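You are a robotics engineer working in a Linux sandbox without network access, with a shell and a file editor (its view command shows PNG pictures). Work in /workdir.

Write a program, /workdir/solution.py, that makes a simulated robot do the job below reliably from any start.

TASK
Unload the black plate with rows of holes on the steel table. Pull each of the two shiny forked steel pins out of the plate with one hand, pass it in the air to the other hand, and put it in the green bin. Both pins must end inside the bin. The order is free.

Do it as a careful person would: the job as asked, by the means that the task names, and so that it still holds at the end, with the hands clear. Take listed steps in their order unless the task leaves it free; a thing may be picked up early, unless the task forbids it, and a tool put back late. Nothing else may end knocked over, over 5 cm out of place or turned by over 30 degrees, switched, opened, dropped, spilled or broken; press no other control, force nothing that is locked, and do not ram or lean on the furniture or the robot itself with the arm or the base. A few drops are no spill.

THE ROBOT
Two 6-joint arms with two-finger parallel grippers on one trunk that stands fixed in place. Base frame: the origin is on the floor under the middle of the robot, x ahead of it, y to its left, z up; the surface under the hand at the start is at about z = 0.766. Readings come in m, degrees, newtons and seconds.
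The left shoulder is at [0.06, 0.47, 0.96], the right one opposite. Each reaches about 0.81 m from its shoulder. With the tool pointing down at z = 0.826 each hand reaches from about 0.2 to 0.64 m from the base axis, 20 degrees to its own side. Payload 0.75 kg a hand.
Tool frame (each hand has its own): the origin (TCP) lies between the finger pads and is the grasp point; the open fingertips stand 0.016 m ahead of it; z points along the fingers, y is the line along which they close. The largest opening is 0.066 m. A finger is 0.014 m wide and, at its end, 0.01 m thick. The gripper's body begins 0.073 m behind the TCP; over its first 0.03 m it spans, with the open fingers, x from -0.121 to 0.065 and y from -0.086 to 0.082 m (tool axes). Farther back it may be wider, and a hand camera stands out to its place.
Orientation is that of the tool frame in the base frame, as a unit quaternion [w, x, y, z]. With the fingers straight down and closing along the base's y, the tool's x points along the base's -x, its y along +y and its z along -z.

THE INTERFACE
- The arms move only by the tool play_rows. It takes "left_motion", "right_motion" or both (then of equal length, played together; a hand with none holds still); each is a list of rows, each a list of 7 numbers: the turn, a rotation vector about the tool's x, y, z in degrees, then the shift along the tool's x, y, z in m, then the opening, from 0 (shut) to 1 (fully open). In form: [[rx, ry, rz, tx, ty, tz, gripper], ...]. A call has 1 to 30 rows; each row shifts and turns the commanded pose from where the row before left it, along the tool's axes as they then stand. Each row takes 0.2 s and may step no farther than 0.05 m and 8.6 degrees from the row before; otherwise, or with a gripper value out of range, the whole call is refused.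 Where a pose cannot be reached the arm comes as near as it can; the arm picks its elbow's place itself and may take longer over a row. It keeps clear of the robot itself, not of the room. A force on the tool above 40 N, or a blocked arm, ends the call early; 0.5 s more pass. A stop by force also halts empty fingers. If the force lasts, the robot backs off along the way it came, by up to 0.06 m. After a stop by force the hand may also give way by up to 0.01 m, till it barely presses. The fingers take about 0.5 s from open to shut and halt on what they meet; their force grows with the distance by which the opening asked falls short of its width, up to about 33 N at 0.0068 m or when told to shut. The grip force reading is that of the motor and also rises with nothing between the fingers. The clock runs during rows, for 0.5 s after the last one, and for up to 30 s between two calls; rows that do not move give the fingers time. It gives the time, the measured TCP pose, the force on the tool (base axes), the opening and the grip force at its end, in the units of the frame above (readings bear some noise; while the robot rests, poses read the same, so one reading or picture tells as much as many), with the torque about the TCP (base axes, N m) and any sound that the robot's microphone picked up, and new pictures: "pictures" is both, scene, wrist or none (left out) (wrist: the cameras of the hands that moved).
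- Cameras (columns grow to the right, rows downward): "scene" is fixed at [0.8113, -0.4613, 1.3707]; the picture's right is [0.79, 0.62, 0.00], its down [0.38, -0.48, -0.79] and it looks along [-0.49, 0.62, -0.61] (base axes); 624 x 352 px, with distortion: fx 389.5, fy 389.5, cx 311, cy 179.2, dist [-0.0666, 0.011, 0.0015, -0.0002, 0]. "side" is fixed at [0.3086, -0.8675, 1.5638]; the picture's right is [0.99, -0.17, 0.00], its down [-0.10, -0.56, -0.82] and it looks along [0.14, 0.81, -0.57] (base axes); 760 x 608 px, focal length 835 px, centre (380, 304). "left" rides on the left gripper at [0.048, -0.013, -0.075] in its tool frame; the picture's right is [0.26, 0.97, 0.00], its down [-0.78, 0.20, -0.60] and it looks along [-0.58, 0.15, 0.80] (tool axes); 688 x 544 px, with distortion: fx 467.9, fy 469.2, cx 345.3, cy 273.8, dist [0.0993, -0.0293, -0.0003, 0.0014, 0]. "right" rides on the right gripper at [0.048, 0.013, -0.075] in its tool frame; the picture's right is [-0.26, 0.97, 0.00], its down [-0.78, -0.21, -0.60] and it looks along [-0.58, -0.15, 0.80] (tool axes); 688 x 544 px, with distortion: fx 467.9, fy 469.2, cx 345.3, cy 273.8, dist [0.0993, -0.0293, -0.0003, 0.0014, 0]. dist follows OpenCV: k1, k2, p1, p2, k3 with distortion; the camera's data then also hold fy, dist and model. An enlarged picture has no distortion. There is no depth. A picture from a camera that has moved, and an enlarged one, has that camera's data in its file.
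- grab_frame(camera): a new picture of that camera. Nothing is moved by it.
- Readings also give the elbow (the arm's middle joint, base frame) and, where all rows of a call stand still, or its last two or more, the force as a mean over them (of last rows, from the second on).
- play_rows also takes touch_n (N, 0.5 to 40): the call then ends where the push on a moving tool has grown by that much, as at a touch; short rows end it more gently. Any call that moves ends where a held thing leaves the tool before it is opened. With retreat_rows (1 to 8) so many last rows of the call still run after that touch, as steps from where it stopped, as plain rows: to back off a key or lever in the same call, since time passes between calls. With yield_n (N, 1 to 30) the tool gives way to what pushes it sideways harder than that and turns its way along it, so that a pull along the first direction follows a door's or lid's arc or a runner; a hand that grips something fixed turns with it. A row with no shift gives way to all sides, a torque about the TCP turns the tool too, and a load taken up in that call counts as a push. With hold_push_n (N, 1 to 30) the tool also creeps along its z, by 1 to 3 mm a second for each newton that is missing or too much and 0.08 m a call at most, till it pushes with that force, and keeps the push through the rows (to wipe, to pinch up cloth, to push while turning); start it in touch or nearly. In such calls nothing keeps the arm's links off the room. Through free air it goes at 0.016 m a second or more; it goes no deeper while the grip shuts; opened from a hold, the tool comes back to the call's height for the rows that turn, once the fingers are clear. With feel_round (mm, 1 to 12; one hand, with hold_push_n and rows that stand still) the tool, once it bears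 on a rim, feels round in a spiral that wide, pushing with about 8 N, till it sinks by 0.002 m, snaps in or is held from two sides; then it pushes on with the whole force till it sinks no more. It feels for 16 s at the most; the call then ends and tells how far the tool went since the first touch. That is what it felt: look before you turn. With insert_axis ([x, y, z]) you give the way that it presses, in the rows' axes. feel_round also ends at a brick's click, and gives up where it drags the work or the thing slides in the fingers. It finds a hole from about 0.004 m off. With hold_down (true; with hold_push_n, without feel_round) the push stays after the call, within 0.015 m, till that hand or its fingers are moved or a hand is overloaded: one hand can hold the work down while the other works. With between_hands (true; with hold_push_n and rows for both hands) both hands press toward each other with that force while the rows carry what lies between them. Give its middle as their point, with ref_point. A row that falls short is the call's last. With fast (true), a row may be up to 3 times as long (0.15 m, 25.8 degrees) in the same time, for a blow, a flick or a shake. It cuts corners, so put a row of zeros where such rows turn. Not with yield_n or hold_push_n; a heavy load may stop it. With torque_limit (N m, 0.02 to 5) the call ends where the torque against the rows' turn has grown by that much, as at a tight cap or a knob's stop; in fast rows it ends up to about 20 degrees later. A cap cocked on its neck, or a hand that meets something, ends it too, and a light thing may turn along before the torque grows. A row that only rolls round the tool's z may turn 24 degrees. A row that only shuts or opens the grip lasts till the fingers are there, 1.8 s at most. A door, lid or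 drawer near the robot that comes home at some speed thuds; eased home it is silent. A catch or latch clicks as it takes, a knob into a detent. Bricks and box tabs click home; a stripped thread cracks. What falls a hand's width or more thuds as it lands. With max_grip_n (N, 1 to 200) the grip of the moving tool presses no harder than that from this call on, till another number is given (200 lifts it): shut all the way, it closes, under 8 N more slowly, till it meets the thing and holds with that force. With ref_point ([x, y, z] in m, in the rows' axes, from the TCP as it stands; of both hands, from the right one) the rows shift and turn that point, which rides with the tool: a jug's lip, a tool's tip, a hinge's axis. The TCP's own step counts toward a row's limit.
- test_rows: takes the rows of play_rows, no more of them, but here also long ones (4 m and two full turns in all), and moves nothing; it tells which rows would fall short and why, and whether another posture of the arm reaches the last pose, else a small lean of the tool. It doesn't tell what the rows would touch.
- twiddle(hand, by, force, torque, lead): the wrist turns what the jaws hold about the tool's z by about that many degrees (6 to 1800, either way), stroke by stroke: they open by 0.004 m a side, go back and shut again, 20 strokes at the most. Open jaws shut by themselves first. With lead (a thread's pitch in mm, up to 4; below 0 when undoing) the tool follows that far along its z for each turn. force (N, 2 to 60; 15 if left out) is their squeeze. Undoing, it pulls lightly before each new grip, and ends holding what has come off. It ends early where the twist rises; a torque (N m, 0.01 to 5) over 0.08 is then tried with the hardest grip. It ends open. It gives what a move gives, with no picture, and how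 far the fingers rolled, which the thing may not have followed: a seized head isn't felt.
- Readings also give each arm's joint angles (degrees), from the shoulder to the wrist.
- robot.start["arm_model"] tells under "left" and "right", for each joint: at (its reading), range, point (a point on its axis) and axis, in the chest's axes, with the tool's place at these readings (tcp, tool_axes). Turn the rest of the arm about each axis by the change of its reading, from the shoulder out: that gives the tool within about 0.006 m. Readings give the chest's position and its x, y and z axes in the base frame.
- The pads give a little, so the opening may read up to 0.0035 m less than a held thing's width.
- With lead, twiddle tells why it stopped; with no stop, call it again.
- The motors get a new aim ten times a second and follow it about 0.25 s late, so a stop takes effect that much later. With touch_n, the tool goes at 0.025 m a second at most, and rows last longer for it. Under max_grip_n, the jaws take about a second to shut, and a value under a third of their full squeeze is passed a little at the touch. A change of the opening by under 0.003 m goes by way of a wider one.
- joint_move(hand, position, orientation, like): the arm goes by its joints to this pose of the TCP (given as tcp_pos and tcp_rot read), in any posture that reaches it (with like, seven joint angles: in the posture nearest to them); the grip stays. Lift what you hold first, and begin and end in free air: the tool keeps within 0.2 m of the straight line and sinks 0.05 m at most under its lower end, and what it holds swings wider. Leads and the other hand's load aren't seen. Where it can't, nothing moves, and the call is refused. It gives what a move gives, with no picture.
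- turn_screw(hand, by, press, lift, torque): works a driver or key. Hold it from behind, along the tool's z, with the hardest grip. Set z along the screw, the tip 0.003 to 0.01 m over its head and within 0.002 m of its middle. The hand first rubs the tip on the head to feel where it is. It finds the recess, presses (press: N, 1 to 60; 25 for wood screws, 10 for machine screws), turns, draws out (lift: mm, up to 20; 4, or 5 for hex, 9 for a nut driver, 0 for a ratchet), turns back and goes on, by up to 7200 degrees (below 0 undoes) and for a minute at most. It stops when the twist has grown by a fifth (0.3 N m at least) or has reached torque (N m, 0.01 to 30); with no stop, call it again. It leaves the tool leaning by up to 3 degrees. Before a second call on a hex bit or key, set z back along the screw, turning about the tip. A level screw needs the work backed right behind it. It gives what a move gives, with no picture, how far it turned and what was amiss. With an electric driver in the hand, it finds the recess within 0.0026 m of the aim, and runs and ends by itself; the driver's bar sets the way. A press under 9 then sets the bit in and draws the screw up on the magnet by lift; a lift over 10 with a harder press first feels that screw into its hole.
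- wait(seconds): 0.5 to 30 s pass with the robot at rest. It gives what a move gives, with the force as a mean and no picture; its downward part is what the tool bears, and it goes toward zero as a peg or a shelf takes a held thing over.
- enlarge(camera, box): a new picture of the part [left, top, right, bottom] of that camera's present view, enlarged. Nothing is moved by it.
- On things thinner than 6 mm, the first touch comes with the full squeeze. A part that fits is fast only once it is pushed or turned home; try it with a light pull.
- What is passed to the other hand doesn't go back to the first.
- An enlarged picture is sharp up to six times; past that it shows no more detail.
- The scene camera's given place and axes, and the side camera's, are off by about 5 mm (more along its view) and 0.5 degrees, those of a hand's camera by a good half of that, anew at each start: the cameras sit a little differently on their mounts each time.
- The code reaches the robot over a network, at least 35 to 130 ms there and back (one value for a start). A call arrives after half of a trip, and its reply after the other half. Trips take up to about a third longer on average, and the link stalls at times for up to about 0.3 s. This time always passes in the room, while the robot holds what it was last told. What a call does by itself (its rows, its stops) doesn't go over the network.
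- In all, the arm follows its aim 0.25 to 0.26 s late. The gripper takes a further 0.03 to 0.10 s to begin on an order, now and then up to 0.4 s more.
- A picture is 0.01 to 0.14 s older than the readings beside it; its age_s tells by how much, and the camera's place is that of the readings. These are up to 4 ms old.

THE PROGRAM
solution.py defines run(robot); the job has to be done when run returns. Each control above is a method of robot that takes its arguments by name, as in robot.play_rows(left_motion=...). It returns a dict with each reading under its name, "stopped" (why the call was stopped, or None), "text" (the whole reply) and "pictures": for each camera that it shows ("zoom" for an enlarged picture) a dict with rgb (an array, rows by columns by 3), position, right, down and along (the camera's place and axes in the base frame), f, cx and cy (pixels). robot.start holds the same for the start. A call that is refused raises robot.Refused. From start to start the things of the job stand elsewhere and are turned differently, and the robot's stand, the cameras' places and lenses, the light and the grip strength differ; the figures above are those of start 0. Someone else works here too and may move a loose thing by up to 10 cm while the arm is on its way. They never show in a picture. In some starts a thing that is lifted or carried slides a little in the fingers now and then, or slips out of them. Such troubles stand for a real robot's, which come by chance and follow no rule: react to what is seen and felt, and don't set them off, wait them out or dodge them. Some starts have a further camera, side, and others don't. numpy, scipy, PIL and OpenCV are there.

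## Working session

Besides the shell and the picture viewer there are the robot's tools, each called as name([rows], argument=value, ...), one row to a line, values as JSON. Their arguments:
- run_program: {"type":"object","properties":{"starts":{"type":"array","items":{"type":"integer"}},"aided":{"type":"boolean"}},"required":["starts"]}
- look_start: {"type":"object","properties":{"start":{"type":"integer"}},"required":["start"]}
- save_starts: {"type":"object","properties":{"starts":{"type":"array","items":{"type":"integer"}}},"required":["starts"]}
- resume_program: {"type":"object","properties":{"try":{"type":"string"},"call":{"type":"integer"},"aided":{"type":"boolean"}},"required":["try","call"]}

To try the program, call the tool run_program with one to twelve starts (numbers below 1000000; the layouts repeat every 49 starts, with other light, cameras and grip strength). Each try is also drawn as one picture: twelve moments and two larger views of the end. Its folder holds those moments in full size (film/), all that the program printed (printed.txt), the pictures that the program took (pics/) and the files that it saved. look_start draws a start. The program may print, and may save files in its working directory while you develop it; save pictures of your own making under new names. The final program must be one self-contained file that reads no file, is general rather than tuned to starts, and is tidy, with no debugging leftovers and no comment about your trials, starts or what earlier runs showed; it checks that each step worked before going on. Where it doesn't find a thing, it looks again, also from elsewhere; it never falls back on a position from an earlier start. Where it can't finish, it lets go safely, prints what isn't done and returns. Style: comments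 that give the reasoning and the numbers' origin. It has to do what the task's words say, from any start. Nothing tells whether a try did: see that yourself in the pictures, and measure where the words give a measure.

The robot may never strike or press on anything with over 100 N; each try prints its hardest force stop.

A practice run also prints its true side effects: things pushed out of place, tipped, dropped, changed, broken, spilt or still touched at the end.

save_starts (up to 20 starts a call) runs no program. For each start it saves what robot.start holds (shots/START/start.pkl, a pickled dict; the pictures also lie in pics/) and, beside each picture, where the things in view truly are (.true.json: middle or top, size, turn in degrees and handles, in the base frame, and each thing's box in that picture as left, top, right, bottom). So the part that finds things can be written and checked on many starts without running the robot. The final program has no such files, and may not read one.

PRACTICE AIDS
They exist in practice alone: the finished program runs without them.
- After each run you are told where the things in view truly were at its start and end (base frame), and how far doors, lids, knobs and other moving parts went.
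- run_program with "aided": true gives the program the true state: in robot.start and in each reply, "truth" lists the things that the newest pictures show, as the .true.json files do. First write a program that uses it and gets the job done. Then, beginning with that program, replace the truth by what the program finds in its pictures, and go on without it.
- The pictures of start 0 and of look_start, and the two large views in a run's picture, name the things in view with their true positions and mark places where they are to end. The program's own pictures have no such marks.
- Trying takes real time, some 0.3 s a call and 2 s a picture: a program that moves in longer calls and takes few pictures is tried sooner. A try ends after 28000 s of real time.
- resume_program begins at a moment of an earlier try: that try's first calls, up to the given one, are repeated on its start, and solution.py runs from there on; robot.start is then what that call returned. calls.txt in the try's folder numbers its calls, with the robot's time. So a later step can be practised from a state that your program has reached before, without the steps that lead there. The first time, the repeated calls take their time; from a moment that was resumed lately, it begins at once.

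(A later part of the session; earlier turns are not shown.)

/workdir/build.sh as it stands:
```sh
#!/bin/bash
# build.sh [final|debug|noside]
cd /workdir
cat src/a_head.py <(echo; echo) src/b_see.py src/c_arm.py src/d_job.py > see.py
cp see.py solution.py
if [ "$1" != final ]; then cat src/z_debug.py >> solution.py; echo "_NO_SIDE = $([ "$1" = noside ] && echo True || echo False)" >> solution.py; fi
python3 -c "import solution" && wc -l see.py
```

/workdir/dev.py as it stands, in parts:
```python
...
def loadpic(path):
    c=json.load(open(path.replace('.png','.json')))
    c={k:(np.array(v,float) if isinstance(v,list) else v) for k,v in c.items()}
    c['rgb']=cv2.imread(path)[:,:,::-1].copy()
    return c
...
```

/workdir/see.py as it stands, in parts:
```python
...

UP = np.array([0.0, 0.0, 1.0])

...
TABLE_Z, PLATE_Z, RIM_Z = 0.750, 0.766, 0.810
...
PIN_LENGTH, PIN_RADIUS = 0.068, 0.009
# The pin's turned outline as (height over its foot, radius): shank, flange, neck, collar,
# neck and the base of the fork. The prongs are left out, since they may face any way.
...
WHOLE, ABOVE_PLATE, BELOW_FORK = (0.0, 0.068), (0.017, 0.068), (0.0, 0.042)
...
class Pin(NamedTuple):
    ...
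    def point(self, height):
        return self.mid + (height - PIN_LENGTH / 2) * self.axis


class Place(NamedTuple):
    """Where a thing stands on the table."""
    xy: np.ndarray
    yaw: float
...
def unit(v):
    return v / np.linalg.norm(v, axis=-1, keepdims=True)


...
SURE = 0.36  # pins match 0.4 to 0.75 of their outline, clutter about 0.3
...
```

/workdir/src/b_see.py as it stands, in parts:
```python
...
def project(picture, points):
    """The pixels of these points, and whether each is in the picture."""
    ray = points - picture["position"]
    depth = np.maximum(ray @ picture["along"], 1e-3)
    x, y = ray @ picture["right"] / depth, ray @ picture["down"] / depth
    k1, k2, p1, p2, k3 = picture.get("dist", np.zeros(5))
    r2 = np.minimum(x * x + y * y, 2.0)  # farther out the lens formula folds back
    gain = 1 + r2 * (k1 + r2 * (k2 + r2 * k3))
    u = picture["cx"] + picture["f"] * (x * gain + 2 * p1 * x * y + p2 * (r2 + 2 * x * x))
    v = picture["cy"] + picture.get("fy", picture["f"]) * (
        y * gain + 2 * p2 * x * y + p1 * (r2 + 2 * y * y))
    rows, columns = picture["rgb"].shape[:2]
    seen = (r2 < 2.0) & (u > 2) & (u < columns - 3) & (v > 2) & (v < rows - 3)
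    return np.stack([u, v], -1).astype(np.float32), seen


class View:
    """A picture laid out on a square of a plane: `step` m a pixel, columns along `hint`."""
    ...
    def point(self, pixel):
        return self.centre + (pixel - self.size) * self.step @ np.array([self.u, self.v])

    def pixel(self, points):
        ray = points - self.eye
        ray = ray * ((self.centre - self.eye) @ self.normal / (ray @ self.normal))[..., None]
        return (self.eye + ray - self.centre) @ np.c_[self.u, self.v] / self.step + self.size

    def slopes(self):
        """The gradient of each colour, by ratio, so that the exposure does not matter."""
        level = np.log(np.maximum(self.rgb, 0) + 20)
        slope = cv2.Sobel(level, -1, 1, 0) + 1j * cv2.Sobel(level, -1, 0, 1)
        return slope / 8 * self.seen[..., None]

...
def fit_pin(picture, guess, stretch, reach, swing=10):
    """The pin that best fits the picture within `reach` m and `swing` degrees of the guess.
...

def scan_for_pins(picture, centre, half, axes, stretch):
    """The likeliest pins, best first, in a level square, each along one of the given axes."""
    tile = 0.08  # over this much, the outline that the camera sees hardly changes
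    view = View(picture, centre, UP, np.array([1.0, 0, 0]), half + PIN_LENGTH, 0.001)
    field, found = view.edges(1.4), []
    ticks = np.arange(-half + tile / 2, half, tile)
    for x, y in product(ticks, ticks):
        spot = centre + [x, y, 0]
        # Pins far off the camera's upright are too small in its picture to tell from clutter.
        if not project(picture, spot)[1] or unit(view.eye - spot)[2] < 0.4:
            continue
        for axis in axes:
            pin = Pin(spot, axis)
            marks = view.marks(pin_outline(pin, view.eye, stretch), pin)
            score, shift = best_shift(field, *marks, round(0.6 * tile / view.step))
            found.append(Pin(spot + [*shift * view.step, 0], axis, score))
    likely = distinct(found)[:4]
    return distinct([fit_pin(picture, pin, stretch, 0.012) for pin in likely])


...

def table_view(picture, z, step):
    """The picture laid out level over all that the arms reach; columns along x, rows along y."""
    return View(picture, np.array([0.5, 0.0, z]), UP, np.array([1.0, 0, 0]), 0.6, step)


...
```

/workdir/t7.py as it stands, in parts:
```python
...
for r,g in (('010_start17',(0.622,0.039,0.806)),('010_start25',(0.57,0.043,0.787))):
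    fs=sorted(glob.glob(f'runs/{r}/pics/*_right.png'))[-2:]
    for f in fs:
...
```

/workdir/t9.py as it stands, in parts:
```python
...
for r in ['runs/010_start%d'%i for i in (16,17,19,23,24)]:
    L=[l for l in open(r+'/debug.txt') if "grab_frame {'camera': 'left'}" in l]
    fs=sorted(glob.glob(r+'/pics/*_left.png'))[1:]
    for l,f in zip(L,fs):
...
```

View /workdir/tmp/m.png

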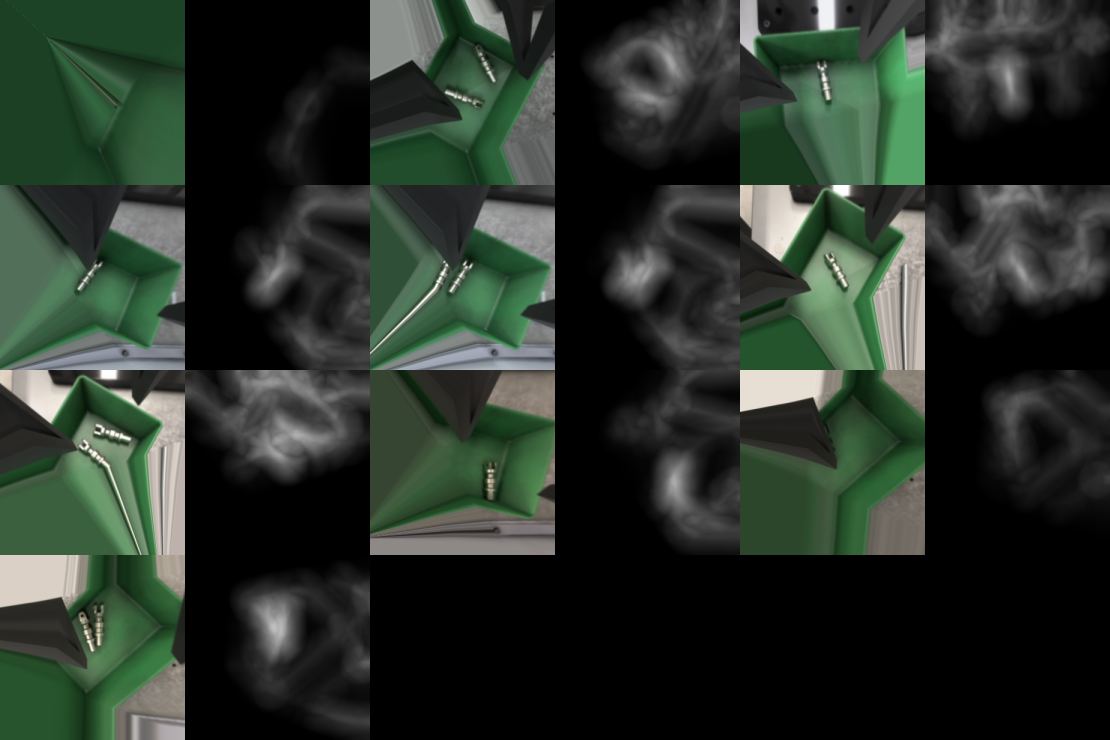

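```bash
cd /workdir && cp -r src src_v1 && python3 - <<'E'
import re
s=open('src/b_see.py').read()
a=s.index('def scan_for_pins'); b=s.index('def table_view')
new='''def scan_for_pins(picture, centre, half):
    """The pins, standing or lying, that the picture shows in a level square about the centre.

    Turned steel is dense in edges, both along and across it. So the busiest patches of a pin's
    size are tried in turn, and each is wiped out before the next is sought.
    """
    view = View(picture, centre, UP, AHEAD, half + PIN_LENGTH / 2, 0.001)
    slope = view.slopes().mean(2)
    slope *= np.abs(slope) / (np.abs(slope) ** 2 + 0.08 ** 2)  # the table's grain is weaker
    headings = np.exp(1j * np.radians(np.arange(0, 180, 10)))

    def patch(size, middle, heading, width):
        rows, columns = np.indices((size, size))
        own = (columns - middle[0] + 1j * (rows - middle[1])) / heading * view.step
        return (np.abs(own.real) < PIN_LENGTH / 2) & (np.abs(own.imag) < width)

    pins = []
    for _ in range(4):
        rating = []
        for heading in headings:
            stamp = patch(71, (35, 35), heading, PIN_RADIUS).astype(np.float32)
            own = (slope / heading).astype(np.complex64)
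            rating.append(cv2.filter2D(np.abs(own.real), -1, stamp)
                          * cv2.filter2D(np.abs(own.imag), -1, stamp))
        best, *middle = np.unravel_index(np.argmax(rating), np.shape(rating))
        middle, heading = np.array(middle[::-1]), headings[best]
        spot, axis = view.point(middle), np.array([heading.real, heading.imag, 0])
        ray = (view.eye - spot) / (view.eye - spot)[2]
        fits = [fit_pin(picture, Pin(spot + ray * (SEATED_Z - spot[2]), UP), ABOVE_PLATE, 0.025)]
        fits += [fit_pin(picture, Pin(spot, way), WHOLE, 0.016) for way in (axis, -axis)]
        pin = max(fits, key=lambda fit: fit.score * (fit.standing or abs(fit.axis[2]) < 0.4))
        if pin.score > SURE:
            pins.append(pin)
            foot, top = view.pixel(np.array([pin.point(0), pin.point(PIN_LENGTH)]))
            middle, heading = (foot + top) / 2, unit(top - foot) @ [1, 1j]
        slope[patch(len(slope), middle, heading, PIN_RADIUS + 0.002)] = 0
    return pins


'''
s=s[:a]+new+s[b:]
s=s.replace("UP, np.array([1.0, 0, 0]), 0.6, step)","UP, AHEAD, 0.6, step)")
open('src/b_see.py','w').write(s)
s=open('src/a_head.py').read()
s=s.replace("UP = np.array([0.0, 0.0, 1.0])","AHEAD, _, UP = np.eye(3)")
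s=s.replace("# The pin's turned outline","SEATED_Z = TABLE_Z + PIN_LENGTH / 2  # of the middle of a pin that stands in its hole\n# The pin's turned outline")
s=s.replace('''        return self.mid + (height - PIN_LENGTH / 2) * self.axis
''','''        return self.mid + (height - PIN_LENGTH / 2) * self.axis

    @property
    def standing(self):
        return self.axis[2] > np.cos(np.radians(14))  # twice the error of the readings
''')
open('src/a_head.py','w').write(s)
E
./build.sh debug
cat > t8.py <<'E'
import glob, re, sys, time, numpy as np, cv2
from dev import loadpic, sheet
from see import *
from multiprocessing import Pool
cv2.setNumThreads(1)
np.set_printoptions(precision=3,suppress=True,linewidth=200)
def fmt(ps,tr):
    out=[]
    for q in ps:
        d=min(np.linalg.norm(q.mid-t[1]) for t in tr if t[0].startswith('burred'))
        out.append(f"{q.score:.2f}{'S' if q.standing else 'L'} d{d*1000:.0f}"+(f" {q.mid} {q.axis}" if d>0.035 else ''))
    return out
def one(r):
    out=[]
    T=open(r+'/debug.txt').read().split('\n')
    idx=[i for i,l in enumerate(T) if "grab_frame {'camera': 'right'}" in l]
    for i,f in zip(idx,sorted(glob.glob(r+'/pics/*_right.png'))[1:]):
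        if 'scan_for' in T[i+1]:
            tr=eval(T[i][T[i].index('[('):]); p=loadpic(f); t=time.time()
            c=p['position']+p['along']*(0.767-p['position'][2])/p['along'][2]
            ps=scan_for_pins(p,c,0.2)
            old=[x[0] for x in eval(T[i+1][T[i+1].index('['):T[i+1].rindex(' [')]) if x[0]>0.42]
            out.append(f"{r[-2:]} old {old} new {fmt(ps,tr)} {time.time()-t:.0f}s")
    L=[l for l in T if "grab_frame {'camera': 'left'}" in l]
    for l,f in zip(L,sorted(glob.glob(r+'/pics/*_left.png'))[1:]):
        tr=eval(l[l.index('[('):])
        lying=[t for t in tr if t[0].startswith('burred') and t[1][2]<0.775]
        held=[t for t in tr if t[0].startswith('burred') and t[1][2]>0.79]
        if len(lying)==2 and not held:
            p=loadpic(f); b=[t for t in tr if t[0].startswith('green')][0]
            out.append(f"{r[-2:]} bin {fmt(scan_for_pins(p,np.r_[b[1][:2],0.767],0.12),tr)}")
    return out
with Pool(2) as P:
    for o in P.imap(one,sorted(glob.glob('runs/010_*'))): print('\n'.join(o))
E
OMP_NUM_THREADS=1 python3 t8.py
```

```text
769 see.py
15 old [0.61] new ['0.61S d17'] 9s
15 old [] new [] 11s
15 old [0.59] new ['0.60S d19'] 11s
15 bin []
16 old [0.61] new ['0.61S d12'] 9s
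16 old [] new [] 11s
16 old [0.58] new ['0.58S d8'] 11s
16 bin ['0.46L d7', '0.56L d5']
17 old [0.58, 0.5] new ['0.49S d32', '0.58S d30'] 10s
17 old [0.5] new ['0.52S d33'] 8s
18 old [0.64] new ['0.64S d15'] 9s
18 old [] new [] 8s
18 old [0.58] new ['0.59S d13', '0.60S d13', '0.60S d13', '0.60S d13'] 8s
18 bin ['0.43L d16', '0.45L d14']
19 old [0.65] new ['0.65S d19'] 8s
19 old [] new [] 9s
19 old [0.66] new ['0.64S d24'] 10s
19 bin ['0.50L d11', '0.58L d12']
20 old [0.62] new ['0.62S d18', '0.39S d28'] 10s
20 old [] new [] 9s
20 old [0.52] new ['0.50S d16'] 9s
20 bin []
21 old [0.58] new ['0.58S d19'] 9s
21 old [] new [] 10s
21 old [0.59] new ['0.59S d24'] 8s
21 bin ['0.39L d5']
22 old [0.61] new ['0.62S d20'] 8s
23 old [0.64] new ['0.65S d15', '0.36L d273 [ 0.762 -0.358  0.769] [-0.918  0.325  0.227]'] 9s
23 old [] new ['0.38L d420 [ 0.765 -0.358  0.768] [-0.912  0.343  0.225]'] 9s
23 old [0.64] new ['0.62S d19'] 9s
24 old [0.69] new ['0.67S d11'] 8s
24 old [] new [] 9s
24 old [0.66] new ['0.64S d12'] 8s
24 bin ['0.58L d8', '0.44L d19']
25 old [0.64, 0.55] new ['0.55S d19', '0.63S d19', '0.56S d19'] 8s
25 old [0.56] new ['0.57S d19', '0.54S d19', '0.54S d19'] 8s
26 old [0.6] new ['0.60S d18'] 8s
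26 old [] new [] 8s
26 old [0.61] new ['0.62S d21'] 8s
26 bin ['0.54L d17', '0.47L d17']
```

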